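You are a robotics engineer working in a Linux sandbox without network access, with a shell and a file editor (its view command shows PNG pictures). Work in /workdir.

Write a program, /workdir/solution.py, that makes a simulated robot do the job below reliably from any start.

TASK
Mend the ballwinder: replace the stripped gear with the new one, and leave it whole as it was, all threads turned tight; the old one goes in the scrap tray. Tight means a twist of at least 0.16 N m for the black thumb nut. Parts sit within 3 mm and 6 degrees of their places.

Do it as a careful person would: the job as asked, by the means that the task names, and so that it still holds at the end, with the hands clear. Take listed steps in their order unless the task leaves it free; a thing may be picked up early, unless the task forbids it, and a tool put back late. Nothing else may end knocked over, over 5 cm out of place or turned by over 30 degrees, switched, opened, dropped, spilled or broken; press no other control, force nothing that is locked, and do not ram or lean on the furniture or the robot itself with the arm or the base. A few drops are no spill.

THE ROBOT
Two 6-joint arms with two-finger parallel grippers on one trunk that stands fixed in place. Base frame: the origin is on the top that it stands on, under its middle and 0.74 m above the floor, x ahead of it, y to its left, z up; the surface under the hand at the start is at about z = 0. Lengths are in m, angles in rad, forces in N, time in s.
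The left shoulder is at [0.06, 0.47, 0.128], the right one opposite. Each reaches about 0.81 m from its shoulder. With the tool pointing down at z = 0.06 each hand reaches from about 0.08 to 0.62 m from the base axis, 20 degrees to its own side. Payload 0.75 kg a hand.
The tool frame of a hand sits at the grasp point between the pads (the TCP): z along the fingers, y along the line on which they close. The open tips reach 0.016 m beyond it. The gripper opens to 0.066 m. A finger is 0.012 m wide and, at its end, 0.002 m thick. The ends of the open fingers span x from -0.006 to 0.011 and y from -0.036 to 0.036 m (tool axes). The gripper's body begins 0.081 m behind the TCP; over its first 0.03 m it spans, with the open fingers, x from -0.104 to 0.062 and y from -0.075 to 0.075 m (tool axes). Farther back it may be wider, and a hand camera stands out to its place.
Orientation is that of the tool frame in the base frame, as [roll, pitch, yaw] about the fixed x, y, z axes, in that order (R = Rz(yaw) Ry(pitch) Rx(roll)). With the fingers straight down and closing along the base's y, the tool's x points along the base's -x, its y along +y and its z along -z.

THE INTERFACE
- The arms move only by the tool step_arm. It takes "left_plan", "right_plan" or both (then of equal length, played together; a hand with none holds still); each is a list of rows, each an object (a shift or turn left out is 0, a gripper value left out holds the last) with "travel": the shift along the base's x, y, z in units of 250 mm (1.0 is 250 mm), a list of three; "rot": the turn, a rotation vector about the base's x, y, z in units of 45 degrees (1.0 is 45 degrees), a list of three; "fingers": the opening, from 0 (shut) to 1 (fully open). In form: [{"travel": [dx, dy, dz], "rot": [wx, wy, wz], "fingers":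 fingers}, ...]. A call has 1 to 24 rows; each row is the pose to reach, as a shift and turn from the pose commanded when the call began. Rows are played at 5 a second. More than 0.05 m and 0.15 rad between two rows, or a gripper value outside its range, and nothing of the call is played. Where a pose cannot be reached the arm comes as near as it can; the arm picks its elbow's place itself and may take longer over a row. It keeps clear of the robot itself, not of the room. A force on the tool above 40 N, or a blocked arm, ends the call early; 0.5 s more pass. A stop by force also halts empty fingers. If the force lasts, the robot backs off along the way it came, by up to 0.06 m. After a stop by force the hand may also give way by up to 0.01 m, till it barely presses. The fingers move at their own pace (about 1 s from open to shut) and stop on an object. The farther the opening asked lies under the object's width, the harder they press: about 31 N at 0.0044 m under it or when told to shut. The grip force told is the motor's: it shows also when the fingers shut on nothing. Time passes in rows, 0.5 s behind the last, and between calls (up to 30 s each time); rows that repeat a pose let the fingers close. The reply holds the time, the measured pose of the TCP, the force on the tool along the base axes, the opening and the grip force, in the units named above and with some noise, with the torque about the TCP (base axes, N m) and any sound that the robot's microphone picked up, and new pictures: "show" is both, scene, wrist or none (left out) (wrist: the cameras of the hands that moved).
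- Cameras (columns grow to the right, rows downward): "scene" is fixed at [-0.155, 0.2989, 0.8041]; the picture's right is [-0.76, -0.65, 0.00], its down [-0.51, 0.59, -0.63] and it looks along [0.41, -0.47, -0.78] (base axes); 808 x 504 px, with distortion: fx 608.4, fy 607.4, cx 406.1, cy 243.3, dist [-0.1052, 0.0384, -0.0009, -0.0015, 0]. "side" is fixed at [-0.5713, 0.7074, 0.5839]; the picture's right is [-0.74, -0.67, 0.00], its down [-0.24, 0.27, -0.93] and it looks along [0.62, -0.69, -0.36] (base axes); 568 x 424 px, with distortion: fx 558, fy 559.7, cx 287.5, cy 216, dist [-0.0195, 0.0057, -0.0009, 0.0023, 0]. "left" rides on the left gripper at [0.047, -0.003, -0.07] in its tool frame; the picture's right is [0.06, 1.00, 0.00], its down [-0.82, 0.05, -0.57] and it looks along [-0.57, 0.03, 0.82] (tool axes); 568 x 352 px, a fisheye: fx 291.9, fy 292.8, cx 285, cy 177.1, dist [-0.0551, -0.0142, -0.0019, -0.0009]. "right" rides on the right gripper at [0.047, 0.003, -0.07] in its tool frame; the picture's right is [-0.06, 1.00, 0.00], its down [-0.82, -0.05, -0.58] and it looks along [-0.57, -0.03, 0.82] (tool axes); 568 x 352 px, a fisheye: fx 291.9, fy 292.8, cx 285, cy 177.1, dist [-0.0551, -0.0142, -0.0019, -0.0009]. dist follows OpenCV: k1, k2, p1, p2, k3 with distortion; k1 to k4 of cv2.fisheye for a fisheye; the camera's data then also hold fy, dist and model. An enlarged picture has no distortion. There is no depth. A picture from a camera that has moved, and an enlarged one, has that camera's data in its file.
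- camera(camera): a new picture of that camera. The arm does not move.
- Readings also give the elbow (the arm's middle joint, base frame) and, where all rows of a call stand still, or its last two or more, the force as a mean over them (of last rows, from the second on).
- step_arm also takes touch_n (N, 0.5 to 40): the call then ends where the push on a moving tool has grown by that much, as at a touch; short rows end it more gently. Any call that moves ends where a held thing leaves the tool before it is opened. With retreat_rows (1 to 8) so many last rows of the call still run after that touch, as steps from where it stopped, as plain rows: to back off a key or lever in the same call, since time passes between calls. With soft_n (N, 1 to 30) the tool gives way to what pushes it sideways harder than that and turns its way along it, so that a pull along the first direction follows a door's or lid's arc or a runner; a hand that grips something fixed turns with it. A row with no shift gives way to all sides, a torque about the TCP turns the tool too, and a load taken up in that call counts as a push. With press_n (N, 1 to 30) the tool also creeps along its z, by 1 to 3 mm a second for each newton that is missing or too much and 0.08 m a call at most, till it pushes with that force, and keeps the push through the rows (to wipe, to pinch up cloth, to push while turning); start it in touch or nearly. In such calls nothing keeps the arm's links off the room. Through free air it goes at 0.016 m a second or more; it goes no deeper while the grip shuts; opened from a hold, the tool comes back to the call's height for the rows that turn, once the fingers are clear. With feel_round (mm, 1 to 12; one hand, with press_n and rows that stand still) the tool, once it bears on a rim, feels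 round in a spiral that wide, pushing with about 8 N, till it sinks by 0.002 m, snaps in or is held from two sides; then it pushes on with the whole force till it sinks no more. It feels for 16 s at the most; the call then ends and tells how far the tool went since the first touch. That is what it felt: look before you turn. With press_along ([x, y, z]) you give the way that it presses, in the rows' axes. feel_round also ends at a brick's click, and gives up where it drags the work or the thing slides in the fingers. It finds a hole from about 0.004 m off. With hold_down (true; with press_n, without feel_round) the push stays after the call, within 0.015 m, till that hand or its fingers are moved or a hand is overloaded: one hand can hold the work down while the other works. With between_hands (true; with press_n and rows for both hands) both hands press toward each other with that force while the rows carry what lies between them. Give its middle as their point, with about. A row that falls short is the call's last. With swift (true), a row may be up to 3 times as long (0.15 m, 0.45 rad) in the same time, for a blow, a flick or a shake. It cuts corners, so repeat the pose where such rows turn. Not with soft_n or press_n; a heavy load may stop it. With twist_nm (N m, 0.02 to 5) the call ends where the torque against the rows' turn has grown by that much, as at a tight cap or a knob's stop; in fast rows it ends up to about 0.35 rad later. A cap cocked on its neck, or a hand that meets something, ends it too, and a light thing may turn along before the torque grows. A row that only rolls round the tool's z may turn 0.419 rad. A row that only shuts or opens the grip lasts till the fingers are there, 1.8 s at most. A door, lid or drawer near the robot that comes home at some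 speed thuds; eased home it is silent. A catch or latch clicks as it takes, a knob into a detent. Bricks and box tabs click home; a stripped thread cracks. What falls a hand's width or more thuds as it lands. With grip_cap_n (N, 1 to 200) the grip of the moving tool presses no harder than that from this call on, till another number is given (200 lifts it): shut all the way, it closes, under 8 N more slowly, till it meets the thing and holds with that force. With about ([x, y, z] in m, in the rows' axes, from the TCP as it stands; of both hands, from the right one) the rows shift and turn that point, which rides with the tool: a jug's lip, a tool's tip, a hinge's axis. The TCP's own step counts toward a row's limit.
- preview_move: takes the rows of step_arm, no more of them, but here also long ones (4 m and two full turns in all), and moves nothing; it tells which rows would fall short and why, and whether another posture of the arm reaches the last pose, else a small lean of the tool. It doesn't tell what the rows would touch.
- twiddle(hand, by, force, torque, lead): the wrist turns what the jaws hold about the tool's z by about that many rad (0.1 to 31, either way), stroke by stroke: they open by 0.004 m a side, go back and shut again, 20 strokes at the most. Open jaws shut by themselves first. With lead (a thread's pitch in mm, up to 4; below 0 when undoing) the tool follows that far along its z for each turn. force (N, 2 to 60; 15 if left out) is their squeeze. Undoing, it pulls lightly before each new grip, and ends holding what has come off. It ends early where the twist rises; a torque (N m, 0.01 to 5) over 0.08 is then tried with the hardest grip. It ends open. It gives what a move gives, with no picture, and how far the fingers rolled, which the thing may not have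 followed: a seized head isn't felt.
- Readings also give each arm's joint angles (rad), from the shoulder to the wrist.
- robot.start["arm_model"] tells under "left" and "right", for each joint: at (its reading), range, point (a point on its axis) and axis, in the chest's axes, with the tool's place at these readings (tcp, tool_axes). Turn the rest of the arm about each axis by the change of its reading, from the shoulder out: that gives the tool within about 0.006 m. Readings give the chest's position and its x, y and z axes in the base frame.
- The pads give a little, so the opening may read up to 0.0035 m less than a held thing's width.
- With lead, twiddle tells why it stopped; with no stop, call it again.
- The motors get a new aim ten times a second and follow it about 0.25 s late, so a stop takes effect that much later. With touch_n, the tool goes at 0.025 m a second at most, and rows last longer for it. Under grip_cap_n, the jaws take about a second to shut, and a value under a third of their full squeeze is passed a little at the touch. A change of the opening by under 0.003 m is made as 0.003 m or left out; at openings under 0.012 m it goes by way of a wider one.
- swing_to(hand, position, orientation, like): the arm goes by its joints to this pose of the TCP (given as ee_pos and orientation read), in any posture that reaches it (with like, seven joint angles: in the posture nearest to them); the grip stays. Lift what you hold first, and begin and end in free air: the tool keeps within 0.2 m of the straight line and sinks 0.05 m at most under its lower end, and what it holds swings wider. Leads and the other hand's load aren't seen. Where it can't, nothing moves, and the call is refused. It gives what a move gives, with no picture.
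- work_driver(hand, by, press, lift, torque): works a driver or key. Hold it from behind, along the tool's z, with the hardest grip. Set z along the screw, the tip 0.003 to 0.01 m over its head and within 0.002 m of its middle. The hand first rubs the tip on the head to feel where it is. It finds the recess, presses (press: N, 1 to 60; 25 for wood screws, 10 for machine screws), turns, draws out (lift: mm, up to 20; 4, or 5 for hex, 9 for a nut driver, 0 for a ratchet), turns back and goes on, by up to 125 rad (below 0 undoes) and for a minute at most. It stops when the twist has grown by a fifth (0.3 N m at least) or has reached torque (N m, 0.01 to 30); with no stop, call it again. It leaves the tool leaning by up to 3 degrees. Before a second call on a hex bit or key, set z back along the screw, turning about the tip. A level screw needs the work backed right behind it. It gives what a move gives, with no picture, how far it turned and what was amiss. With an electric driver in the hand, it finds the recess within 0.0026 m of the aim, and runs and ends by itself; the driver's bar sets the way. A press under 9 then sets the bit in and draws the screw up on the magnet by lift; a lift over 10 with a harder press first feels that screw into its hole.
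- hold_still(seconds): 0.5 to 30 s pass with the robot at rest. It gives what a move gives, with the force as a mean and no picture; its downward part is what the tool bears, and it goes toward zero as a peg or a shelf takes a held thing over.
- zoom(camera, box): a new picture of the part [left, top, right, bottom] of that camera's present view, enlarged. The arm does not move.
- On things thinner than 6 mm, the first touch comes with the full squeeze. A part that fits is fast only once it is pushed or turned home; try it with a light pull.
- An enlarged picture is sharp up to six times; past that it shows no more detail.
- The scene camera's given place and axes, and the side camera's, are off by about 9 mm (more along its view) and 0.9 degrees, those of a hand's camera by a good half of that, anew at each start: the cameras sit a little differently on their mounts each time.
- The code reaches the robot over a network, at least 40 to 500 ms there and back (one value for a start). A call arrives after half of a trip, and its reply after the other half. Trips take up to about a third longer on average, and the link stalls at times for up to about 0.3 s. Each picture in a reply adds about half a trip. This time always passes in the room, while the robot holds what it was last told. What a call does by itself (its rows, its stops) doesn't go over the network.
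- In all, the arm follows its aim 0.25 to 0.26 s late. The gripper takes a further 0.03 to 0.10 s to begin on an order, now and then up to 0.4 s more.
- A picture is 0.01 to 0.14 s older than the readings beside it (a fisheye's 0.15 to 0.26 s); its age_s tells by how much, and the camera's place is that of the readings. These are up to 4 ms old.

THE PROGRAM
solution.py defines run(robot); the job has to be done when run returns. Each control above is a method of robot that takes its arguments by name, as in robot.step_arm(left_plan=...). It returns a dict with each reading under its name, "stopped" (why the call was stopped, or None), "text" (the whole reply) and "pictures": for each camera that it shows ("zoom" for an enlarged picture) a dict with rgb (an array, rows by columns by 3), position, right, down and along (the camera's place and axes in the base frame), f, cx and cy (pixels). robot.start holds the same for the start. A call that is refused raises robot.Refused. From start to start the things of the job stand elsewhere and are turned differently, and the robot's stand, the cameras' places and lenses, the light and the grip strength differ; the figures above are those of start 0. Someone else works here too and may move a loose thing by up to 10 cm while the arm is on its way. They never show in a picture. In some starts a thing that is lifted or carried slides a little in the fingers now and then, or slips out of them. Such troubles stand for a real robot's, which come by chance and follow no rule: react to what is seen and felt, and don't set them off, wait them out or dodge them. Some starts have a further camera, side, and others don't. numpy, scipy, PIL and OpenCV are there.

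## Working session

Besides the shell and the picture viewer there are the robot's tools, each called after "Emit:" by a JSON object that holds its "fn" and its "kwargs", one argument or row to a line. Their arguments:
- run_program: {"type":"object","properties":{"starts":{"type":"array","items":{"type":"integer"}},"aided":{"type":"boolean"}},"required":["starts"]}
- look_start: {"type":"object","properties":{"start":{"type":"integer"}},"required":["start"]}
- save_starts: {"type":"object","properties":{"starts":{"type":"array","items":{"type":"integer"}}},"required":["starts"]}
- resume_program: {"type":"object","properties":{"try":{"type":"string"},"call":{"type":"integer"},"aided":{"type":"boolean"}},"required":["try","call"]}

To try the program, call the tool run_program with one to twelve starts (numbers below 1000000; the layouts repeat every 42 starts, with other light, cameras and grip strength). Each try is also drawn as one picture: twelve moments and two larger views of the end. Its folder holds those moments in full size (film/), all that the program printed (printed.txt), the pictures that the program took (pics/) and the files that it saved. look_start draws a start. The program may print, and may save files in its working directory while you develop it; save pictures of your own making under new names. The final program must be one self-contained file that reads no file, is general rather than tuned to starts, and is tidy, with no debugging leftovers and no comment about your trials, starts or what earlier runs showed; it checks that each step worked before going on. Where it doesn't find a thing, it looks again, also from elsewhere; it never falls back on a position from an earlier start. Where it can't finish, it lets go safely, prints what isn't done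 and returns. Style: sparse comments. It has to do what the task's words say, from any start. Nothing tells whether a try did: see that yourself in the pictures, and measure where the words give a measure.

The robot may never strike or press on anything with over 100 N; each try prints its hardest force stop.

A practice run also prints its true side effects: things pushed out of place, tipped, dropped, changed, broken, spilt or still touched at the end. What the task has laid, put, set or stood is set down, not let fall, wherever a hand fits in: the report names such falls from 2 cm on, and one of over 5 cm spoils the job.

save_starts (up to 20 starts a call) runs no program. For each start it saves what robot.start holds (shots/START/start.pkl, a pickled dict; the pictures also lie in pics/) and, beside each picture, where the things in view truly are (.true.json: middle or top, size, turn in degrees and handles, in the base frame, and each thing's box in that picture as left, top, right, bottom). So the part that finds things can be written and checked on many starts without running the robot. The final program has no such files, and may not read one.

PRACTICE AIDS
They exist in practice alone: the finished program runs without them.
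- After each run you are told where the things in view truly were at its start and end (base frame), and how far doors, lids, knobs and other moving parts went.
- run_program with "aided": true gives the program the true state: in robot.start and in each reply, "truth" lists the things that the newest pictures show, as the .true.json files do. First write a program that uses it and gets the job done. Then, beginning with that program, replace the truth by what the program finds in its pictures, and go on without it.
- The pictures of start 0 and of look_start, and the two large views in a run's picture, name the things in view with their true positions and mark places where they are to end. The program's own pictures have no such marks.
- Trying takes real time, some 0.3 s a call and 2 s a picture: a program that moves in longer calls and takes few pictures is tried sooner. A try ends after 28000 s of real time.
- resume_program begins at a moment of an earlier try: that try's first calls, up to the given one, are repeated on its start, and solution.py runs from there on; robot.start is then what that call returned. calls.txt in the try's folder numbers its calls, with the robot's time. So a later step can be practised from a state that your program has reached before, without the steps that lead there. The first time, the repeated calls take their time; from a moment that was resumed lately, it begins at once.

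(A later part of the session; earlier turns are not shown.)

```bash
cd /workdir; cat src/e_bench.py
```

```text
from d_hand import *  # BUILD
from devlog import *  # BUILD


# ---------------------------------------------------------------- the bench: what lies where, and ways between

POLE = np.array([(0, 0, 0.06, 0.047), (0, 0, 0.1, 0.037)]
                + [(-0.28 * (z - 0.09), 0, z, 0.022) for z in np.arange(0.12, 0.6, 0.03)])


def clearance(T, balls, posts):
    """The least distance between balls that ride on T and upright posts (x, y, top, r)."""
    d = apply(T, balls[:, :3])[:, None] - posts[:, :3]
    aside, above = np.hypot(d[..., 0], d[..., 1]) - posts[:, 3], d[..., 2]
    distance = np.where((aside > 0) & (above > 0), np.hypot(aside, above), np.maximum(aside, above))
    return (distance - balls[:, 3:]).min()


class Bench:
    def __init__(self, robot):
        self.robot, self.belief = robot, Belief()
        self.winder = Winder(self.belief)
        self.hands = [Hand(robot, name, self.belief) for name in ("left", "right")]
        self.parts = make_parts()
        self.base, self.train, self.tray, self.cone, self.crank, *self.nuts, self.bridge, self.old, self.new = self.parts
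        self.cameras = {name: View(picture).stated for name, picture in robot.start["pictures"].items()
                        if name in ("scene", "side")}
        self.work = None
        self.bare, self.leaflet = np.zeros(GRID.shape[:2], bool), np.zeros((0, 4))

    def others(self, *parts):
        return [p for p in self.parts if p.local is not None and not p.lost and p not in parts]

    def fixed_sights(self):
        for name, camera in self.cameras.items():
            yield Sight([View(self.robot.camera(camera=name)["pictures"][name])], camera)

    def align(self, sight, frame, cover):
        """Fit a shift of the frame that carries the camera and one of the winder; the bridge has a little play."""
        marks = [p for p in (self.base, self.bridge, *self.nuts) if p.parent is self.winder and p is not self.work]
        winder, mount, screens = self.winder.pose, inv(frame) @ sight.camera, sight.hiding(self.others(*marks))
        cover = block_diag(cover, np.diag([0.4 * MM, 0.4 * MM, 0.2 * DEG]) ** 2)

        def layout(x):
            T = inv(moved(frame, x[:6]) @ mount) @ moved(winder, np.r_[x[6:8], 0, 0, 0, x[8]])
            return [(p.shape, T @ (flat(*x[9:11], 0, x[11]) @ p.home if p is self.bridge else p.home)) for p in marks]

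        x, cover, score = fit(sight.views, layout, seek(sight.view, layout, cover, screens), cover, screens)
        return x[:9], cover[:9, :9], score

    def look(self, hand):
        """A hand's pictures; where they show the winder, hand and winder are placed anew by them."""
        sight, belief = hand.sight(), self.belief
        sight.shows_winder = False
        if sample(sight.open_pixels(), sight.pixels(apply(self.winder.pose, self.base.dots))).mean() < 0.12:
            trace(self, "look", hand, sight, "no winder")  # DEV
            return sight
        belief.loosen(self.winder.block, [0.5 * MM, 0.5 * MM, 0.2 * DEG])
        B = np.r_[hand.error_basis(hand.q), np.eye(len(belief.mean))[self.winder.block]]
        tries = []
        for slid in (0, 12):
            doubt = np.array([MM, MM, 0.3 * DEG]) * slid
            x, cover, score = self.align(sight, hand.pose, B @ belief.cover @ B.T + np.diag(np.pad(doubt, (6, 0)) ** 2))
            tries.append((score - 0.004 * slid, x, cover, doubt))
            if score > 0.62:
                break
        score, x, cover, doubt = max(tries, key=lambda m: m[0])
        if score > 0.4:
            belief.loosen(self.winder.block, doubt)
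            belief.learn(B, x, cover)
            sight.camera, sight.shows_winder = hand.pose @ hand.mount, True
        trace(self, "look", hand, sight, fg(x[:6]), f(x[6:] / [MM, MM, DEG]), *["%.2f" % t[0] for t in tries])  # DEV
        return sight

    def locate(self, sight, part, sigma, least=0.42):
        others = self.others(part, self.tray)
        score, T = sight.match(part, part.pose, sigma, others, part.parent.pose if part.parent in self.hands else None)
        found = score > least and sight.share(part.tone, part, T, others) > 0.3
        trace(self, "locate", part, T, "%.2f %.2f" % (score, sight.share(part.tone, part, T, others)), found)  # DEV
        if found:
            part.place(T, part.parent)
        return found

    def guesses(self, sight, part, tilts, near=None, within=0.25):
        """The poses that a loose part may have by this picture, best first: (edge score, contrast, pose)."""
        found = []
        for tilt in tilts:
            spots = sight.spot(part, part.rests(tilt), self.others(part, self.base, self.tray), near, within)
            for contrast, T in spots[:3]:
                if contrast > 0.6:
                    frame = pose(apply(T, part.middle))
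                    ray = (sight.camera - frame)[:3, 3]
                    perched = self.footprint([self.base], 0.03)[cell_of(frame[:3, 3])]
                    cover = np.diag(sigmas([3, 3, 1], [10, 10, 8] if perched or part is self.crank else [2, 2, 8]) ** 2)
                    cover[:3, :3] += np.outer(ray, ray) * (0.015 * perched / ray[2]) ** 2
                    lift = pose(ray * 0.012 * perched / ray[2])
                    score, fine = sight.match(part, lift @ T, cover, self.others(part, self.tray), lift @ frame)
                    found.append((score, contrast, fine if score > 0.4 else T))
        return sorted(found, key=lambda m: -m[0] - m[1] / 2)

    def pick_out(self, sight, part):
        """Search a picture for a part that stands on the table."""
        for score, contrast, T in self.guesses(sight, part, part.tilts[:1]):
            trace(self, "spot", part, T, "%.2f %.2f" % (contrast, score))  # DEV
            if contrast > 0.85 and (part is self.tray or contrast > 1.15 or contrast + score > 1.55):
                part.place(T, None)
                return True
        return False

    def hover(self, p, height, hand=None):
        """Bring a hand's camera to look at a point, with the fingers at least this high over it."""
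        hand = hand or min(self.hands, key=lambda h: h.reach(pose(p)))
        self.make_room(hand)
        for rise in height + np.array([0, 0.03, 0.06, 0.1]):
            poses = [down(p + (0, 0, rise), hand.bearing(p) + roll) @ pose((rise / 2, 0, 0))
                     for roll in np.arange(-2.5, 2.6, 0.5)]
            index, room = self.roomiest(hand, poses, OPEN)
            if room > 0.012:
                break
        self.travel(hand, poses[index], OPEN)
        return hand

    def lookouts(self, near):
        """Pictures from the fixed cameras, then from hands that go and look, the nearest places first."""
        self.make_room()
        yield from self.fixed_sights()
        y = self.winder.pose[1, 3]
        places = [np.array([x, np.clip(y + dy, -0.22, 0.22), 0]) for dy in (0, 0.14, -0.14, 0.3, -0.3) for x in (0.08, 0.24)]
        for p in sorted(places, key=lambda p: norm(p - near)):
            yield self.look(self.hover(p, 0.17))

    def inspect(self, part, p):
        """Go and see whether and how the part lies near p."""
        part.lost = True
        for height, within, least in ((0.125, 0.16, 0.35), (0.06, 0.05, 0.5)):
            sight = self.look(self.hover(p, height))
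            found = self.guesses(sight, part, part.tilts, p, within)
            for score, contrast, T in found[:3]:  # DEV
                trace(self, "spot", part, T, "tilt %.0f %.2f %.2f" % (tilt_of(T) / DEG, contrast, score))  # DEV
            part.lost = not found or found[0][0] < least
            if part.lost:
                return False
            part.place(found[0][2], None)
            p = part.centre
        if norm(gap(self.winder.pose @ part.home, part.pose)[:2]) < 3 * MM and tilt_of(part.pose) < 8 * DEG:
            part.place(part.pose, self.winder)
        return True

    def find(self, part):
        near = part.centre * (1, 1, 0)
        if part is self.tray:
            part.lost = not any(self.pick_out(sight, part) for sight in self.lookouts(near))
        elif not self.inspect(part, near):
            for sight in self.lookouts(near):
                found = self.guesses(sight, part, part.tilts, near, 0.4)
                if found and self.inspect(part, apply(found[0][2], part.middle)):
                    break
        if part.lost:
            raise Trouble(f"the {part.name} is nowhere to be seen")

    def miss(self, sight, parts):
        """Mark as lost those of the loose parts in whose place bare wood shows."""
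        gone = [p for p in parts if p in self.others() and not p.parent and sight.share("wood", p, p.pose) > 0.55]
        for part in gone:
            trace(self, "GONE", part.name)  # DEV
            part.lost = True
        return gone

    def find_winder(self, sights):
        riders = [self.base, self.train, self.cone, self.crank, *self.nuts, self.bridge, self.old]
        found = []
        for sight in sights:
            for contrast, T in sight.spot(self.base, spins(36)[:18], [])[:8]:
                for W in (T @ turn for turn in spins(2)):
                    colours = [sight.share(p.tone, p, W @ p.home) for p in (self.cone, self.crank, *self.nuts)]
                    found.append((contrast + np.mean(colours), W, sight))
        score, W, sight = max(found, key=lambda m: m[0], default=(0, None, None))
        trace(self, "winder", *["%.2f" % m[0] for m in sorted(found, key=lambda m: -m[0])[::4]])  # DEV
        if score < 0.95:
            return False
        for part in riders:
            part.parent, part.local, part.fast = self.winder, part.home, True
        self.belief.mean[self.winder.block] = *W[:2, 3], yaw_of(W)
        cover = np.diag(np.r_[sigmas(0.1, 0.01), 6 * MM, 6 * MM, 4 * DEG] ** 2)
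        self.belief.mean[self.winder.block] += self.align(sight, sight.camera, cover)[0][6:]
        return True

    def survey(self):
        for hand in self.hands:
            hand.go(self.resting(hand), opening=OPEN)
        sights = []
        for hand in self.hands:
            sight = hand.sight()
            for views in (sight.views, [View(self.robot.start["pictures"][hand.name])]):
                mount = find_mount(views, hand.opening, hand.mount)
                if mount is not None:
                    break
            else:
                raise Trouble(f"the {hand.name} camera doesn't show its fingers")
            hand.mount, sight.screens = mount, [(fingers(hand.opening), inv(mount), 1.5 * MM)]
            sights.append(sight)
        fixed = list(self.fixed_sights())
        if not (self.find_winder(fixed[:1]) or self.find_winder(fixed[1:] + sights)):
            raise Trouble("the ballwinder is nowhere to be seen")
        sights = []
        for hand in self.hands:
            end = min((nut.pose for nut in self.nuts), key=hand.reach)
            sights.append(self.look(hand))
            sights.append(self.look_at_winder(self.hover(end[:3, 3], 0.14, hand)))
            self.rest(hand)
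        for name, sight in zip(self.cameras, fixed):
            x, _, score = self.align(sight, sight.camera, np.diag(np.r_[sigmas(9, 0.9), [1e-4] * 3] ** 2))
            trace(self, "camera", name, fg(x[:6]), "%.2f" % score)  # DEV
            if score > 0.4:
                sight.camera = self.cameras[name] = moved(sight.camera, x[:6])
        self.map_table(sights + fixed[:1])
        for part in (self.tray, self.new):
            if not any(self.pick_out(sight, part) for sight in chain(sights, fixed, self.lookouts(self.cone.centre))):
                raise Trouble(f"the {part.name} is nowhere to be seen")

    def look_at_winder(self, hand):
        """Look, from higher up if need be, till the winder is recognised."""
        start = hand.pose
        for rise in (0, 0.03, 0.07, 0.12):
            if rise:
                hand.go(raised(start, rise))
                self.belief.loosen(self.winder.block, [rise / 8, rise / 8, rise])
            sight = self.look(hand)
            if sight.shows_winder:
                return sight
        raise Trouble("the ballwinder can't be made out")

    def footprint(self, parts, margin):
        mask = np.zeros(GRID.shape[:2], np.uint8)
        for part in parts:
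            cells = np.transpose(cell_of(apply(part.pose, part.corners))[::-1])
            cv2.fillConvexPoly(mask, cv2.convexHull(np.int32(cells)), 1)
        return grown(mask, round(margin / CELL)) > 0

    def map_table(self, sights):
        """Where bare wood shows, and posts for the leaflet, which leans away from the winder."""
        wood = np.max([sight.plan("wood") for sight in sights], 0) > 0.5
        self.bare = cv2.medianBlur(np.uint8(wood), 5) > 0
        elsewhere = ~self.bare & ~self.footprint([self.base], 0.02) & (np.linalg.norm(GRID, axis=-1) > 0.08)
        print_ = np.max([sight.plan("green") for sight in sights], 0) > 0.7
        sheet = GRID[::4, ::4][(elsewhere & (grown(np.uint8(print_ & elsewhere), 15) > 0))[::4, ::4]]
        if len(sheet):
            away = sheet - self.winder.pose[:3, 3]
            foot = min(away, key=norm)
            sheet[:, 2] = np.clip(2 * (away @ foot / norm(foot) - norm(foot)), 0, 0.25) + 0.02
            self.leaflet = np.pad(sheet, ((0, 0), (0, 1)), constant_values=0.008)

    def free_place(self, hand, part, rests, *grips):
        """Where on bare table the held part can lie in one of these ways, with room for the hand now and in the grips."""
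        free = self.bare & ~self.footprint(self.others(part), CELL) & (np.linalg.norm(GRID, axis=-1) > 0.075)
        room = cv2.distanceTransform(np.uint8(free), cv2.DIST_L2, 5) * CELL
        margin = {self.cone: 0.05, self.bridge: 0.025}.get(part, 0.035)
        home = apply(self.winder.pose, part.home[:3, 3] * (1, 1, 0))
        cells = GRID[::2, ::2].reshape(-1, 3)
        reach = np.linalg.norm(cells[:, :2] - hand.shoulder[:2], axis=1)
        cells = cells[(cells[:, 0] > -0.01) & (cells[:, 0] < home[0] + 0.12) & (reach > 0.19) & (reach < 0.5)]
        merit = np.array([np.minimum(room[cell_of(cells[:, None] + apply(T, part.dots))].min(1), margin) for T in rests])
        merit -= 0.04 * np.linalg.norm(cells - home, axis=1)
        balls, posts = hand.balls(part.width + 0.02)[:18], self.posts(hand)
        best, most = None, -np.inf
        for _ in range(600):
            i, j = np.unravel_index(merit.argmax(), merit.shape)
            if merit[i, j] <= max(most, 0):
                break
            T = pose(cells[j]) @ rests[i]
            tools = [T @ grip for grip in (inv(part.local), *grips)]
            total = merit[i, j] - max(3 * max(0.015 - clearance(U, balls, posts), 0) + hand.strain(U) for U in tools)
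            if total > most and all(hand.reaches([U]) for U in tools):
                best, most = T, total
            merit[i, np.linalg.norm(cells - cells[j], axis=1) < 0.03] = 0
        if most < -0.02:
            raise Trouble(f"there is no room to put the {part.name} down")
        trace(self, "place", part.name, f(best[:2, 3] / MM), "%.0f %.0f" % (yaw_of(best) / DEG, most / MM))  # DEV
        return best

    def posts(self, hand, *but):
        dots = [np.pad(apply(p.pose, p.dots), ((0, 0), (0, 1))) for p in self.others(hand.held, *but)]
        other, = (h for h in self.hands if h is not hand)
        balls = other.balls(other.opening)
        tops = apply(other.pose, balls[:, :3]) + balls[:, 3:] * (0, 0, 1)
        return np.vstack([POLE, self.leaflet, np.c_[tops, balls[:, 3]], *dots])

    def roomiest(self, hand, poses, opening, *but):
        """The index of the pose within reach that has enough room and strains the wrist least, and its room."""
        balls, posts = hand.balls(opening)[:18], self.posts(hand, *but)
        rooms = [min(clearance(T, balls, posts), 0.025) for T in poses]
        for index in np.argsort([hand.strain(T) - room for T, room in zip(poses, rooms)]):
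            if hand.reaches([poses[index]]):
                return index, rooms[index]
        raise Trouble(f"the {hand.name} arm can't reach there")

    def route(self, hand, goal, opening):
        """Poses of a low way from above the hand to above the goal that keeps clear of things."""
        start = hand.pose
        turn = hand.roll(goal) - hand.roll(start) + wrap(hand.bearing(goal[:3, 3]) - hand.bearing(start[:3, 3]))
        way = gap(start, moved(goal, np.r_[0, 0, 0, 0, 0, -turn]))
        balls, posts = hand.balls(opening), np.r_[self.posts(hand), [(0, 0, 0.012, 1)]]
        if not hand.held and self.cone.local is not None and not self.cone.parent:
            posts = np.r_[posts, [(*self.cone.centre[:2], 0.09, 0.13)]]  # someone may move it meanwhile
        first, last = (max(clearance(T, balls, posts), 4 * MM) for T in (start, goal))
        length = norm(way[:2]) + 0.05 * abs(turn)
        ways = []
        for level in min(way[2], 0) + np.array([0, 0.02, 0.04, 0.06, 0.09, 0.12, 0.16, 0.2]):
            for bow in (0, 0.04, -0.04, 0.09):
                for begin, end in ((0, 1), (0, 0.4), (0.6, 1)):
                    heights = max(level, 0), max(level, way[2])
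                    cost = heights[0] + heights[1] / 2 + abs(bow) / 2 + 0.01 * (begin - end)
                    ways.append((cost, heights, bow, begin, end))
        best, least = None, np.inf
        for cost, heights, bow, begin, end in sorted(ways):
            count = int(max((norm(way[:2]) + 2 * abs(bow)) / 0.015, abs(turn) / (end - begin) / 0.2)) + 3
            poses, lack = [], 0
            for s in np.linspace(0, 1, count):
                T = moved(start, np.r_[s * way[:2], np.interp(s, (0, 1), heights), s * way[3:]])
                poses.append(moved(T, np.r_[bow * np.sin(np.pi * s), 0, 0, 0, 0, turn * ramp(s, begin, end)]))
                wanted = min(0.018, first + s * length / 3, last + (1 - s) * length / 3)
                lack = max(lack, wanted - clearance(poses[-1], balls, posts))
                if cost + 20 * lack >= least:
                    break
            else:
                if hand.reaches(poses[::3]):
                    best, least = poses, cost + 20 * lack
                    worst = lack  # DEV
        if best is None:
            raise Trouble(f"the {hand.name} arm can't reach there")
        trace(self, "route", hand.name, f(goal[:3, 3] / MM), "roll %.1f lack %.0f z" % (hand.roll(goal), worst / MM), f([best[0][2, 3] / MM, best[-1][2, 3] / MM]))  # DEV
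        return best

    def travel(self, hand, goal, opening=None):
        corners = [hand.pose, *self.route(hand, goal, opening or hand.opening), goal]
        legs = [gap(a, b) for a, b in zip(corners, corners[1:])]
        rows = np.cumsum([0] + [max(norm(d[:2]) / 0.03, abs(d[2]) / 0.02, norm(d[3:]) / 0.135, 1e-6) for d in legs])
        marks = np.interp(np.linspace(0, rows[-1], int(rows[-1]) + 2), rows, np.arange(len(rows)))[:-1]
        poses = [moved(corners[int(m)], legs[int(m)] * (m % 1)) for m in marks]
        for i in range(0, len(poses) - 1, 20):
            leg = poses[i + 1:i + 21]
            if not hand.play([gap(poses[i], T) for T in leg], opening) or norm(gap(hand.pose, leg[-1])[:3]) > 0.04:
                raise Trouble(f"the {hand.name} arm was stopped on its way")
        hand.go(goal, opening=opening)

    def resting(self, hand):
        p = (0.14, 0.62 * hand.shoulder[1], 0.25)
        return down(p, hand.bearing(p) - 0.4 * hand.shoulder[1], -0.3)

    def rest(self, hand):
        if norm(gap(hand.pose, self.resting(hand))[:3]) > 0.03:
            self.travel(hand, self.resting(hand))

    def make_room(self, hand):
        for other in self.hands:
            if other is not hand:
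                self.rest(other)
```

```bash
cd /workdir; cat src/f_job.py; cat dev/drive.py dev/devlog.py dev/tr.sh dev/ed.py
```

```text
from e_bench import *  # BUILD


# ---------------------------------------------------------------- the job

THREAD = 6 * MM
TIGHT = 0.3
SEARCH = [(0, 0), (0, 0)] + [(r * np.cos(2.4 * i), r * np.sin(2.4 * i)) for i, r in enumerate(np.linspace(0.8, 2.2, 10))]


def tool_at(p, yaw):
    return down(p, yaw) @ pose((-PAD, 0, -TIP))


class Job(Bench):
    def steps(self):
        first, second = self.nuts
        return [("survey the table", self.begin),
                ("take off the cone", lambda: self.remove(self.far, self.cone, self.pull_cone)),
                ("take off the nut by the cone", lambda: self.remove(self.far, second, self.unscrew)),
                ("take off the crank", lambda: self.remove(self.near, self.crank, self.pull_crank)),
                ("take off the nut by the crank", lambda: self.remove(self.near, first, self.unscrew)),
                ("take off the bridge", lambda: self.remove(self.near, self.bridge, self.lift_off)),
                ("scrap the stripped gear", lambda: self.remove(self.far, self.old, self.lift_off)),
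                ("fit the new gear", lambda: self.refit(self.new, self.let_seat)),
                ("fit the bridge", lambda: self.refit(self.bridge, self.let_seat)),
                ("tighten the nut by the crank", lambda: self.refit(first, self.screw_down)),
                ("tighten the nut by the cone", lambda: self.refit(second, self.screw_down)),
                ("fit the crank", lambda: self.refit(self.crank, self.press_home)),
                ("fit the cone", lambda: self.refit(self.cone, self.press_home)),
                ("move the hands clear", lambda: self.make_room(None))]

    def begin(self):
        self.survey()
        self.near, self.far = sorted(self.hands, key=lambda h: h.reach(self.nuts[0].pose) - h.reach(self.nuts[1].pose))
        self.outward = np.sign(self.winder.pose[0, 1])

    def leeway(self, part):
        yaw = {self.crank: 8, self.bridge: 4, self.old: 6, self.new: 6, self.tray: 6}.get(part, 0.1)
        if part.parent is None:
            return sigmas([7, 7, 2], [4 if part is self.crank else 0.5, 0.5, yaw])
        if part.parent is not self.winder:
            return sigmas([3, 0.5, 3], [1.2, 5, yaw])
        if part in (self.cone, self.crank):
            return sigmas(1, [1.5, 1.5, yaw])
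        return sigmas([0.4, 0.4, 1], [0.7, 0.7, 0.4 if part is self.bridge else yaw])

    def height(self, part):
        """How far the part is above its seat."""
        return part.pose[2, 3] - part.home[2, 3]

    def reach_for(self, hand, part, headings=None):
        """Bring the open fingers round a part."""
        self.work, opening = part, min(part.width + 20 * MM, OPEN)
        turns = np.array(headings or part.headings or range(0, 360, 15)) * DEG
        over = min(part.top - part.tips, 24 * MM) + 8 * MM
        at = lambda turn: tool_at(apply(part.pose, (0, 0, part.tips)), yaw_of(part.pose) + turn)
        for _ in range(6):
            turn = turns[self.roomiest(hand, [at(t) for t in turns], opening, part)]
            self.travel(hand, raised(at(turn), over + 0.025), opening)
            for height, across, tries in ((over, 2, 2), (0, 1.5, 2), (0, 0.8, 5)):
                if part.parent:
                    self.locate(self.look_at_winder(hand), part, self.leeway(part))
                elif not self.locate(self.look(hand), part, self.leeway(part)):
                    hand.go(raised(at(turn), over + 0.09), opening=OPEN)
                    self.find(part, [self.look(hand)])
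                    break
                hand.settle(raised(at(turn), height), across * MM, 2 * across * MM, 1.2 * across * DEG, tries)
            else:
                trace(self, "hand", hand, "round")  # DEV
                return
        raise Trouble(f"the {part.name} keeps getting away")

    def grip(self, hand, part, force=200):
        hand.shut(force)
        trace(self, "hand", hand, "shut")  # DEV
        if abs(hand.opening - part.width) > 4 * MM:
            raise Slipped

    def take(self, hand, part):
        part.place(part.pose, hand)
        part.local[1, 3] = 0
        hand.held = part

    def check_hold(self, hand, part, sight):
        if not any(self.locate(sight, part, wider * self.leeway(part), least) for wider, least in ((1, 0.42), (3, 0.52))):
            trace(self, "HOLD UNSEEN")  # DEV

    def draw_up(self, hand, part, most, steer=0.5):
        """Lift the gripped part off its pins; false if it holds against a pull of most newtons."""
        start, way = hand.pose, part.entry - self.height(part) + 4 * MM
        for _ in range(25):
            miss = gap(hand.pose, start)
            trace(self, "hand", hand, "up")  # DEV
            if -miss[2] > way:
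                break
            if hand.force[2] < -most:
                return False
            hand.go(moved(hand.pose, np.r_[steer * miss[:2], 3.5 * MM, steer / 2 * miss[3:]]))
        self.take(hand, part)
        part.local = inv(start) @ hand.pose @ part.local
        part.local[1, 3] = 0
        hand.go(raised(hand.pose, 0.012), 0.05)
        return True

    def pull_against(self, hand, part, headings, holder, spot, facing, lean):
        """Pull a part off its shaft while the other hand's shut tips hold the winder down."""
        down_on = lambda: (self.winder.pose @ pose(np.array(spot) * MM, (0, lean * DEG, 0))
                           @ tool_at((0, 0, 0), facing * self.outward * DEG))
        self.travel(holder, raised(down_on(), 0.03), 0.03)
        self.look_at_winder(holder)
        holder.shut()
        holder.settle(raised(down_on(), 0.008), 1.5 * MM, 3 * MM, 2 * DEG, 4)
        holder.go(raised(down_on(), -1 * MM), 0.02)
        self.reach_for(hand, part, headings)
        self.grip(hand, part)
        holder.press(22)
        trace(self, "hand", holder, "push")  # DEV
        free = self.draw_up(hand, part, 35, 0)
        holder.ease()
        holder.go(raised(holder.pose, 0.025), 0.06)
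        self.travel(holder, self.resting(holder))
        if not free:
            raise Trouble(f"the {part.name} won't come off")

    def pull_cone(self, hand, part):
        self.pull_against(hand, part, [45 * self.outward], self.near, (-47, 0, 70), 150, -28)

    def pull_crank(self, hand, part):
        self.pull_against(hand, part, None, self.far, (66, 0, 45), 30, 28)

    def sweep(self, hand, nut):
        """The widest range of the wrist's roll that is free at this nut."""
        p = apply(self.winder.pose @ nut.home, (0, 0, nut.tips))
        rolls = np.arange(-2.8, 2.81, 0.1)
        posts = np.r_[POLE, self.leaflet]
        free = [clearance(tool_at(p, hand.bearing(p) + r), hand.balls(0.034), posts) > 0.02 for r in rolls]
        spans = [(a, b) for i, a in enumerate(rolls) for j, b in enumerate(rolls) if i < j < i + 44 and all(free[i:j + 1])]
        if not spans:
            raise Trouble(f"there is no room to turn the {nut.name}")
        return max(spans, key=lambda s: s[1] - s[0] - 0.01 * abs(s[0] + s[1]))

    def wind_to(self, hand, nut, roll, across=1.2 * MM):
        """Open round the nut, roll the wrist back and centre the fingers again."""
        opening = nut.width + 11 * MM
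        turn = roll - hand.roll(hand.pose)
        hand.spin(np.linspace(0, turn, int(abs(turn) / 0.44) + 2), opening)
        self.locate(self.look_at_winder(hand), nut, sigmas([0.2, 0.2, 1.5], 0.3))
        z = max(nut.local[2, 3], nut.home[2, 3])
        nut.local = raised(nut.home, z - nut.home[2, 3])
        reply = hand.reply
        hand.settle(tool_at(apply(nut.pose, (0, 0, nut.tips)), heading(hand.pose)), across, 2 * MM, 1 * DEG, 4)
        if hand.reply is not reply:
            hand.relax()
        trace(self, "hand", hand, "wound h=%.1f" % (self.height(nut) / MM))  # DEV

    def unscrew(self, hand, nut):
        self.make_room(hand)
        low, high = self.sweep(hand, nut)
        self.reach_for(hand, nut, [(hand.bearing(nut.pose[:3, 3]) + np.clip(0, low, high) - yaw_of(nut.pose)) / DEG])
        hand.relax()
        self.wind_to(hand, nut, low, 0.8 * MM)
        self.grip(hand, nut)
        hand.spin(np.linspace(0, 1, 6))
        turned = 1.0
        while turned < 14 * 2 * np.pi:
            self.wind_to(hand, nut, low)
            hand.spin(np.linspace(0, high - low, 11), 0, grip_cap_n=15)
            turned += high - low
            if turned > (THREAD / PITCH + 0.4) * 2 * np.pi:
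                self.wind_to(hand, nut, np.clip(0, low, high), 0.8 * MM)
                self.grip(hand, nut)
                start = hand.pose
                if self.draw_up(hand, nut, 10):
                    return
                hand.open(nut.width + 11 * MM)
                hand.go(start)
        raise Trouble(f"the {nut.name} won't come off")

    def lift_off(self, hand, part):
        self.make_room(hand)
        self.reach_for(hand, part, [0, 180])
        self.grip(hand, part)
        if not self.draw_up(hand, part, 16):
            raise Trouble(f"the {part.name} won't come off")

    def remove(self, hand, part, loosen):
        loosen(hand, part)
        self.check_hold(hand, part, self.look(hand))
        if part is self.crank:
            place = lambda: self.winder.pose @ flat(-151 * MM, 33 * MM * self.outward, 0, np.pi / 2)
        elif part is self.old:
            place = lambda: flat(*self.tray.pose[:2, 3], 4 * MM)
        else:
            T = self.free_place(hand, part, {self.cone: 0.045, self.bridge: 0.025}.get(part, 0.035))
            place = lambda: T
        place = self.carry(hand, part, place, 0.04)
        self.check_hold(hand, part, self.look(hand))
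        hand.settle(raised(place() @ inv(part.local), 0.012), 2 * MM, 3 * MM, 2 * DEG, 3)
        self.lower(hand, part, place, -6 * MM)
        self.release(hand, part, None)

    def carry(self, hand, part, place, over):
        """Bring the held part above a place; a round one is turned to suit the hand."""
        turns = spins(1 if part.headings else 24)
        turn = turns[self.roomiest(hand, [place() @ T @ inv(part.local) for T in turns], part.width + 12 * MM)]
        self.travel(hand, raised(place() @ turn @ inv(part.local), over))
        return lambda: place() @ turn

    def lower(self, hand, part, place, floor, gate=0):
        """Sink in steps, keeping over the place, till the part rests on something or reaches the floor given."""
        heights, waits = [], 0
        for _ in range(45):
            miss = gap(part.pose, place())
            height = -miss[2]
            trace(self, "  sink", fg(-miss), f(hand.force))  # DEV
            waiting = 0 < gate and 1.2 * MM < height - gate < 4.5 * MM and norm(miss[:2]) > 0.7 * MM and waits < 6
            waits += waiting
            heights += [] if waiting else [height]
            if height < floor or hand.force[2] > TOUCH or (len(heights) > 5 and heights[-6] - height < 1.5 * MM):
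                break
            step = 0 if waiting else np.clip(abs(height - gate) / 2, 1.5 * MM, np.clip(height / 2, 1.5 * MM, 3 * MM))
            hand.go(moved(part.pose, np.r_[np.clip(0.6 * miss[:2], -MM, MM), -step, 0.3 * miss[3:]]) @ inv(part.local))

    def release(self, hand, part, parent):
        part.place(part.pose, parent)
        hand.ease()
        hand.open(part.width + 12 * MM)
        seen = self.locate(self.look(hand), part, self.leeway(part))
        hand.go(raised(hand.pose, part.top - part.tips + 0.015), 0.06)
        self.work = None
        return seen

    def pick_up(self, part):
        hand = min(self.hands, key=lambda h: h.reach(part.pose) + 0.3 * h.reach(self.winder.pose @ part.home))
        self.make_room(hand)
        self.reach_for(hand, part)
        self.grip(hand, part)
        self.take(hand, part)
        hand.go(raised(hand.pose, 0.02), 0.05)
        self.check_hold(hand, part, self.look(hand))
        return hand

    def pin_offset(self, sight, part, radius):
        """How far the tip of the part's pin is off its drawn place."""
        tip = Part("pin", "pale", Shape(0.4).ring(0, radius).solid(disc(-1, 0, radius)), 0)
        drawn = raised(self.winder.pose @ part.home, part.entry)
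        score, T = sight.match(tip, drawn, sigmas([0.8, 0.8, 0.05], 0.01), [part])
        trace(self, "pin", f(apply(inv(drawn), T[:3, 3]) / MM), "%.2f" % score)  # DEV
        return gap(drawn, T)[:2] * (score > 0.55)

    def thread_on(self, hand, part, gate, depth, pin=None):
        """Lower the held part over its pins, trying a little aside where it lands on them."""
        seat = self.carry(hand, part, lambda: self.winder.pose @ part.home, part.entry + (0.045 if pin else 0.022))
        middle = self.pin_offset(self.look_at_winder(hand), part, pin) if pin else 0
        for offset in SEARCH:
            aim = lambda: flat(*middle + np.array(offset) * MM) @ seat()
            for height, across in ((part.entry + 12 * MM, 1.5), (gate + 8 * MM, 0.8)):
                self.check_hold(hand, part, self.look_at_winder(hand))
                hand.settle(raised(aim(), height) @ inv(part.local), across * MM, 2.5 * MM, across * 0.6 * DEG, 4)
            self.lower(hand, part, aim, depth, gate)
            self.check_hold(hand, part, self.look(hand))
            trace(self, "LANDED", fg(gap(seat(), part.pose)))  # DEV
            if self.height(part) < gate - 3 * MM and (part is not self.bridge or abs(part.pose[2, 0]) < 1.2 * DEG):
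                return seat
            hand.ease()
            hand.go(raised(hand.pose, 0.016), 0.03)
        raise Trouble(f"the {part.name} won't go on")

    def refit(self, part, fasten):
        fasten(self.pick_up(part), part)

    def let_seat(self, hand, part):
        gate = 18 * MM if part is self.bridge else part.entry
        seat = self.thread_on(hand, part, gate, gate - 5 * MM)
        self.lower(hand, part, seat, -3 * MM)
        self.check_hold(hand, part, self.look(hand))
        if self.height(part) > 2.5 * MM:
            raise Trouble("stuck")
        self.release(hand, part, self.winder)

    def screw_down(self, hand, nut):
        low, high = self.sweep(hand, nut)
        self.thread_on(hand, nut, nut.entry, 0, 2.3)
        hand.ease()
        nut.place(raised(self.winder.pose @ nut.home, THREAD), self.winder)
        hand.open(nut.width + 11 * MM)
        hand.relax()
        strokes = THREAD / PITCH * 2 * np.pi / (high - low)
        for _ in range(int(0.93 * strokes)):
            self.wind_to(hand, nut, high)
            if not hand.spin(np.linspace(0, low - high, 11), 0, grip_cap_n=12, twist_nm=0.2):
                break
        proofs = 0
        for _ in range(int(1.5 * strokes)):
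            self.wind_to(hand, nut, high - proofs)
            proofs = proofs + 1 if self.twist_tight(hand, nut, low) else 0
            if proofs == 2:
                return self.release(hand, nut, self.winder)
        raise Trouble(f"the {nut.name} won't get tight")

    def twist_tight(self, hand, nut, low):
        """Turn slowly with the full grip; true once the nut resists with the twist wanted."""
        self.grip(hand, nut)
        free = True
        for _ in range(14):
            left = hand.roll(hand.pose) - low
            if left < 0.05:
                break
            turn = min(left, 2.2 if free else 0.06)
            free &= hand.spin(np.linspace(0, -turn, int(turn / 0.1) + 2)[1:], **({"twist_nm": 0.2} if free else {}))
            trace(self, "hand", hand, "twist")  # DEV
            if hand.torque[2] > TIGHT:
                hand.spin([0.02])
                return True
        return False

    def press_home(self, hand, part):
        self.thread_on(hand, part, part.entry, -3 * MM, 3.5 if part is self.crank else 2.5)
        snapped = hand.press(22) or hand.press(34)
        trace(self, "hand", hand, "SNAP %s h=%.1f" % (snapped, self.height(part) / MM), list(hand.reply))  # DEV
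        hand.ease()
        self.check_hold(hand, part, self.look(hand))
        self.release(hand, part, self.winder)
import sys; sys.path.insert(0,'/workdir/src')
import traceback,glob,shutil,os
from f_job import *
def drive(robot,resume=None,stop=None,first=None,extra=None):
    t0=time.time()
    if resume:
        path,=glob.glob('/workdir/runs/%s/state_%s_*.pkl'%resume);job=pickle.load(open(path,'rb'));k=resume[1];job.robot.r=robot;job.robot.Refused=robot.Refused;job.robot.start=robot.start;job.work=None
        for p,q in zip(job.parts,make_parts()): p.__dict__.update({a:b for a,b in q.__dict__.items() if a not in('parent','local')})
    else: job=Job(Tap(robot));k=0
    try:
        if first: first(job)
        for i,(name,step) in enumerate(job.steps()):
            if i<k: continue
            if i>k: pickle.dump(job,open('state_%d_%d.pkl'%(i,job.robot.n),'wb'))
            if i==stop: break
            trace(job,'=====',i,name,'t=%.0f real=%.0f'%(job.robot.t,time.time()-t0));step()
        else: print('ALL DONE')
        if extra: extra(job)
    except Exception as e:
        trace(job,'FAILED',traceback.format_exc()[-700:]);print('FAILED in',i,name,repr(e)[:200])
    print('real %.0f'%(time.time()-t0))
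#!/bin/bash
# usage: tr.sh RUN from to [grep -v pattern]
awk -v a=$2 -v b=$3 '$2=="====="{k=$3} k>=a&&k<=b' /workdir/runs/$1/trace.txt | grep -vE "${4:-^$}" | sed 's/nut by the crank/nutA/;s/nut by the cone/nutB/;s/-0\.0/0/g;s/\b0\.0\b/0/g;s/\b0\././g'
import sys,re
def sub(path,old,new,count=1):
    s=open(path).read()
    assert s.count(old)>=1,(path,old[:60])
    assert count!=1 or s.count(old)==1,('multi',path,old[:60])
    open(path,'w').write(s.replace(old,new))
def setdef(path,name,new):
    """replace def `name` (function or method) with new text"""
    L=open(path).read().split('\n')
    idx=[i for i,l in enumerate(L) if re.match(r'\s*def %s\('%name,l)]
    assert len(idx)==1,(path,name,idx)
    i=idx[0];ind=len(L[i])-len(L[i].lstrip());j=i+1
    while j<len(L) and (not L[j].strip() or len(L[j])-len(L[j].lstrip())>ind): j+=1
    while not L[j-1].strip(): j-=1
    if not new.strip():
        while j<len(L) and not L[j].strip(): j+=1
        L[i:j]=[]
    else: L[i:j]=new.strip('\n').split('\n')
    open(path,'w').write('\n'.join(L).rstrip('\n')+'\n')
A,B,C,D,E,F=['/workdir/src/%s.py'%n for n in('a_geom','b_view','c_shapes','d_hand','e_bench','f_job')]cat: dev/devlog.py: No such file or directory
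```

```bash
cd /workdir; cat src/devlog.py; cat dev/ov.py; cat dev/mont.py; diff dev/src_028/d_hand.py src/d_hand.py; ls runs | tail -30; ls runs/028_start1 | head -40
```

```text
import numpy as np, pickle, time
from a_geom import *
f=lambda v:'['+' '.join('%.1f'%x for x in np.ravel(v))+']'
fg=lambda d:f(np.array(d)/([MM]*3+[DEG]*3))
NAMES={'base':'ballwinder base','tray':'scrap tray','cone':'winding cone','crank':'ballwinder crank','bridge':'bridge plate','nut by the crank':'black thumb nut','nut by the cone':'black thumb nut'}
MID={'cone':(0,0,.045),'crank':(0,-.0207,.024),'bridge':(0,0,.003),'tray':(0,0,.0125),'nut by the crank':(0,0,.0073),'nut by the cone':(0,0,.0073)}
T0=time.time()
def truerel(b,part,T):
    tr=b.robot.truth;B=tr.get('ballwinder base');c=tr.get(NAMES.get(part.name,part.name))
    if not B or not c: return ''
    B=B[0];mine=apply(inv(b.winder.pose)@T,MID.get(part.name,(0,0,.01)));Wt=inv(flat(*B['centre'][:2],0,B['yaw']*DEG))
    t=min(c,key=lambda t:norm(apply(Wt,t['centre'])-mine))
    return 'true-est %s tilt %s'%(f((apply(Wt,t['centre'])-mine)/MM).replace('.0',''),t['tilt'])
def trace(b,tag,*a):
    if tag=='look':
        h,s,*a=a;a=[h.name[0]]+a
        with open('looks.pkl','ab') as o: pickle.dump(dict(n=b.robot.n,hand=h.name,camera=s.camera,mount=h.mount,opening=h.opening,W=b.winder.pose,q=h.q,reading=h.reading,parts={p.name:p.pose for p in b.others()},fitted=[p.name for p in b.parts if p.parent is b.winder],V=[(cv2.imencode('.jpg',v.rgb.astype(np.uint8),[1,93])[1],v.f,v.centre,v.dist) for v in s.views]),o)
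    if tag in('locate','spot'):
        p,T,*a=a;a=[p.name,fg(gap(p.pose,T)) if p.local is not None else f(T[:3,3]/MM),*a,truerel(b,p,T)]
        with open('looks.pkl','ab') as o: pickle.dump(dict(n=b.robot.n,part=p.name,pose=T),o)
    if tag=='hand':
        h,*a=a;a=[*a,h.name[0],'tip',f(apply(inv(b.winder.pose)@h.pose,(.0025,0,.016))*1e3),'ax',f(h.pose[:2,2]/DEG),'roll %.1f'%h.roll(h.pose),'F',f(h.force),'Tz %.2f op %.1f'%(h.torque[2],h.opening*1e3)]
    with open('trace.txt','a') as o: print(b.robot.n,tag,*a,file=o)
class Tap:
    def __init__(s,robot,n=0): s.r=robot;s.n=n;s.start=robot.start;s.Refused=robot.Refused;s.truth={};s.t=0
    def __getstate__(s): return dict(n=s.n,truth=s.truth,t=s.t)
    def __getattr__(s,k):
        if k.startswith('__') or k=='r': raise AttributeError(k)
        def call(**a):
            s.n+=1;r=getattr(s.r,k)(**a);new={};s.t=r.get('t',s.t)
            for t in r.get('truth') or []:
                if 'centre' in t: new.setdefault(t['name'],[]).append(t)
            s.truth.update(new)
            ex=[l for l in r['text'].split('\n') if l and not l.startswith(('left_','right_','chest','t:','taken','left joints','right joints','stops so far')) and 'times; it' not in l]
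            if ex and k!='preview_move':
                with open('trace.txt','a') as o: print(s.n,'!!',k,' / '.join(ex)[:230].replace('; the commanded pose is now the measured one',''),file=o)
            return r
        return call
import sys; sys.path.insert(0,'/workdir/src');sys.path.insert(0,'/workdir/dev')
from f_job import *
from draw import draw,mont
def mk(t):
    rgb,f,c,d=t
    return View(dict(rgb=cv2.imdecode(rgb,1),f=f[0],fy=f[1],cx=c[0],cy=c[1],dist=d,model='fisheye' if d is not None and len(d)==4 else None,position=(0,0,0),right=(1,0,0),down=(0,1,0),along=(0,0,1)))
def looks(run):
    out={}
    with open(f'/workdir/runs/{run}/looks.pkl','rb') as o:
        try:
            while 1:
                l=pickle.load(o)
                if 'V' in l: out[l['n']]=l
                elif l['n'] in out: out[l['n']]['parts'][l['part']]=l['pose']
        except EOFError: return out
if __name__=='__main__':
    L=looks(sys.argv[1]);P={p.name:p for p in make_parts()};ims=[]
    if len(sys.argv)<3: print(list(L));sys.exit()
    for a in sys.argv[2:]:
        l=L[int(a.rstrip('zr'))];v=mk(l['V']['z' in a])
        ims.append(draw(v,[] if 'r' in a else [(P[k].shape,inv(l['camera'])@T) for k,T in l['parts'].items() if k in P],[(fingers(l['opening']),inv(l['mount']),.0015)],s=1 if len(sys.argv)>6 else 1.3,text=a))
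    mont(ims,3 if len(ims)>4 else 2,'/workdir/dev/a.png')
import sys,cv2,numpy as np,os
# usage: mont.py out cols height files...
out,cols,H=sys.argv[1],int(sys.argv[2]),int(sys.argv[3]); ims=[]
for f in sys.argv[4:]:
    im=cv2.imread(f)
    if im is None: print('missing',f); continue
    s=H/im.shape[0]; im=cv2.resize(im,None,fx=s,fy=s,interpolation=cv2.INTER_AREA if s<1 else cv2.INTER_CUBIC)
    cv2.putText(im,os.path.basename(f)[:-4],(3,14),0,.5,(0,255,255),1); ims.append(im)
W=max(i.shape[1] for i in ims); rows=(len(ims)+cols-1)//cols
M=np.zeros((rows*H,cols*W,3),np.uint8)
for k,im in enumerate(ims): M[k//cols*H:k//cols*H+im.shape[0],k%cols*W:k%cols*W+im.shape[1]]=im[:H]
cv2.imwrite(out,M)
22,25d21
< class Slipped(Exception):
<     pass
< 
< 
62a59
>         self.snapped = False
93c90
<             q = self.joints_for(T, q)
---
>             q = self.joints_for(T, np.r_[q[:5], self.roll(T) * ROLL_SIGN])
105a103
>         self.snapped |= "snap" in str(reply.get("heard"))
138a137,139
>     def strain(self, T):
>         return 0.003 * abs(self.roll(T)) + (abs(self.roll(T)) > 2.9)
> 
161c162,164
<             raise Slipped
---
>             part, self.held = self.held, None
>             part.place(part.pose, None)
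>             raise Trouble(f"the {part.name} slipped out of the fingers")
205,208c208,210
<     def press(self, newtons):
<         """Bring the downward push to this; true if something snaps home on the way."""
<         for _ in range(8):
<             if abs(newtons - self.force[2]) < 3:
---
>     def press(self, newtons, till_snap=False):
>         for _ in range(14 if till_snap else 8):
>             if abs(newtons - self.force[2]) < 3 or (till_snap and self.snapped):
211,213d212
<             if "snap" in self.reply["text"]:
<                 return True
<         return False
012_start0
013_start0
014_start0
015_start0
016_start0
017_start0
018_start0
019_start0
020_start0
021_start12
021_start22
021_start28
021_start3
021_start35
021_start5
022_start0
022_start22
023_start0
024_start0
025_start0
026_start0
027_start0
028_start1
028_start12
028_start17
028_start2
028_start22
028_start25
028_start3
028_start35
calls.txt
film
film.png
looks.pkl
pics
printed.txt
solution.py
state_10_869.pkl
state_11_1063.pkl
state_12_1133.pkl
state_13_1223.pkl
state_1_30.pkl
state_2_96.pkl
state_3_242.pkl
state_4_304.pkl
state_5_434.pkl
state_6_480.pkl
state_7_533.pkl
state_8_602.pkl
state_9_730.pkl
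trace.txt
```

View /workdir/start0/pics/000_scene.png

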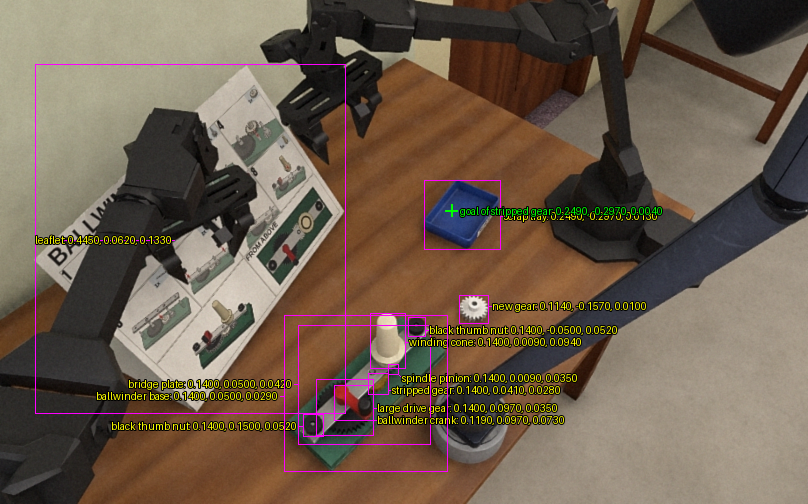

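```bash
cd /workdir; bash dev/tr.sh 028_start1 2 2 'look|sink' | cut -c1-170
```

```text
96 ===== 2 take off the nutB t=132 real=216
96 route right [140.4 -48.0 108.6] roll 0 lack 0 z [128.6 128.6]
101 locate nutB [0 -.2 .5 .1 0 0] .85 .58 True true-est [-.2 0 -.8] tilt 0
105 locate nutB [0 -.3 .3 .1 0 0] .82 .77 True true-est [-.5 -0 -1.1] tilt 0
109 locate nutB [-.1 -.1 -.1 0 0 0] .77 .80 True true-est [-.6 0 -1] tilt 0
114 hand round r tip [98.9 .4 49.8] ax [.1 .1] roll 0 F [1.0 3.8 -.9] Tz .01 op 42.6
119 locate nutB [.1 .2 -.6 -.1 0 0] .61 .88 True true-est [-.3 -0 .6] tilt 0
124 hand wound h=.1 r tip [99.7 .2 49.9] ax [0 .1] roll -2.1 F [.6 -1.7 -1.2] Tz .03 op 33.4
125 hand shut r tip [100.1 0 50.2] ax [-.1 0] roll -2.1 F [-1.6 -3.9 -.5] Tz .03 op 23.9
130 locate nutB [-.1 0 .7 0 0 0] .79 .88 True true-est [-0 .1 -.1] tilt 0
133 hand wound h=.8 r tip [100.0 0 47.3] ax [-.1 -.3] roll -2.1 F [.4 1.6 -.9] Tz .00 op 33.8
138 locate nutB [0 0 .7 0 0 0] .77 .89 True true-est [0 0 -.7] tilt 0
143 hand wound h=1.4 r tip [101.1 1.4 48.0] ax [0 .2] roll -2.1 F [.1 7.7 -.4] Tz 04 op 33.8
148 locate nutB [-.2 -.1 .6 .1 -.1 0] .75 .86 True true-est [-.1 1 -.4] tilt 0
150 hand wound h=2.1 r tip [100.2 .9 50.3] ax [-.3 -.1] roll -2.1 F [.5 2.9 -.9] Tz .04 op 33.4
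155 locate nutB [-.2 -.1 .8 0 -.1 0] .85 .87 True true-est [-.1 .9 -.2] tilt 0
158 hand wound h=2.9 r tip [101.6 .1 50.8] ax [-.1 -.2] roll -2.1 F [.1 -2.6 -1.5] Tz 03 op 34.2
163 locate nutB [-.1 -.1 .6 0 -.1 0] .74 .87 True true-est [-.1 -.1 -.8] tilt 0
167 hand wound h=3.5 r tip [99.8 .9 50.2] ax [.1 .4] roll -2.1 F [.8 2.0 -.5] Tz 02 op 33.8
172 locate nutB [-.1 -.1 .8 .1 0 0] .85 .87 True true-est [-.1 .9 -.6] tilt 0
175 hand wound h=4.3 r tip [101.2 .3 51.3] ax [0 -.4] roll -2.1 F [.5 -1.9 -.7] Tz .03 op 34.2
180 locate nutB [-.1 -.1 .7 0 0 0] .81 .87 True true-est [-.1 .9 -.3] tilt 0
183 hand wound h=5.0 r tip [99.8 0 52.3] ax [-.2 .1] roll -2.1 F [.7 6.3 -.5] Tz .03 op 33.4
188 locate nutB [-.1 -.1 .7 0 -.1 0] .78 .87 True true-est [-.1 .9 -.9] tilt 0
191 hand wound h=5.6 r tip [100.2 -.3 53.8] ax [-.1 -.3] roll -2.1 F [-.3 4.5 -.1] Tz 03 op 34.2
196 locate nutB [-.1 -.1 .7 .1 0 0] .85 .87 True true-est [-.1 .8 -.7] tilt 0
199 hand wound h=6.4 r tip [100.5 1.2 53.7] ax [.2 .1] roll -2.1 F [.3 -.3 .4] Tz .00 op 33.8
204 locate nutB [0 .1 .2 0 0 0] .78 .87 True true-est [-.9 .8 -.8] tilt 0
207 hand wound h=6.5 r tip [100.3 .1 54.4] ax [0 0] roll -2.1 F [1.8 5.0 .4] Tz .03 op 34.2
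212 locate nutB [0 -.1 .1 0 0 0] .75 .81 True true-est [-1.1 .7 -.9] tilt 0
214 hand wound h=6.6 r tip [99.8 -.2 53.5] ax [-.2 -.4] roll 0 F [-1.5 -4.0 .9] Tz 02 op 34.2
215 hand shut r tip [99.8 0 53.3] ax [-.1 -.4] roll 0 F [0 -4.1 1.4] Tz 05 op 23.6
215 hand up r tip [99.8 0 53.3] ax [-.1 -.4] roll 0 F [0 -4.1 1.4] Tz 05 op 23.6
216 hand up r tip [99.4 -.1 56.0] ax [-.2 -.6] roll 0 F [-.1 -4.0 -.8] Tz 07 op 23.6
217 hand up r tip [99.3 0 57.4] ax [-.1 -.8] roll 0 F [0 -4.5 -3.3] Tz .01 op 23.6
218 hand up r tip [98.5 .1 59.5] ax [-.1 -.8] roll 0 F [-.3 -.4 -3.4] Tz .02 op 23.6
219 hand up r tip [98.7 .2 61.8] ax [-.1 -.8] roll 0 F [-.3 0 -4.7] Tz .01 op 23.6
220 hand up r tip [98.4 .3 65.3] ax [-.1 -.8] roll 0 F [0 .2 -3.6] Tz .01 op 23.6
224 locate nutB [.1 -.2 0 0 -.1 0] .75 .84 True true-est [-.4 .6 -.9] tilt 0
224 place nutB [136.0 -128.0] -91 32
224 route right [136.4 -125.0 57.7] roll .1 lack 0 z [97.3 77.7]
229 locate nutB [-.1 .1 0 .1 0 0] .78 .89 True true-est [-2.5 .8 -1.9] tilt 1
241 locate nutB [.4 .6 -.4 -.1 .1 0] .84 .86 True true-est [-3.7 1 -1] tilt 0
```

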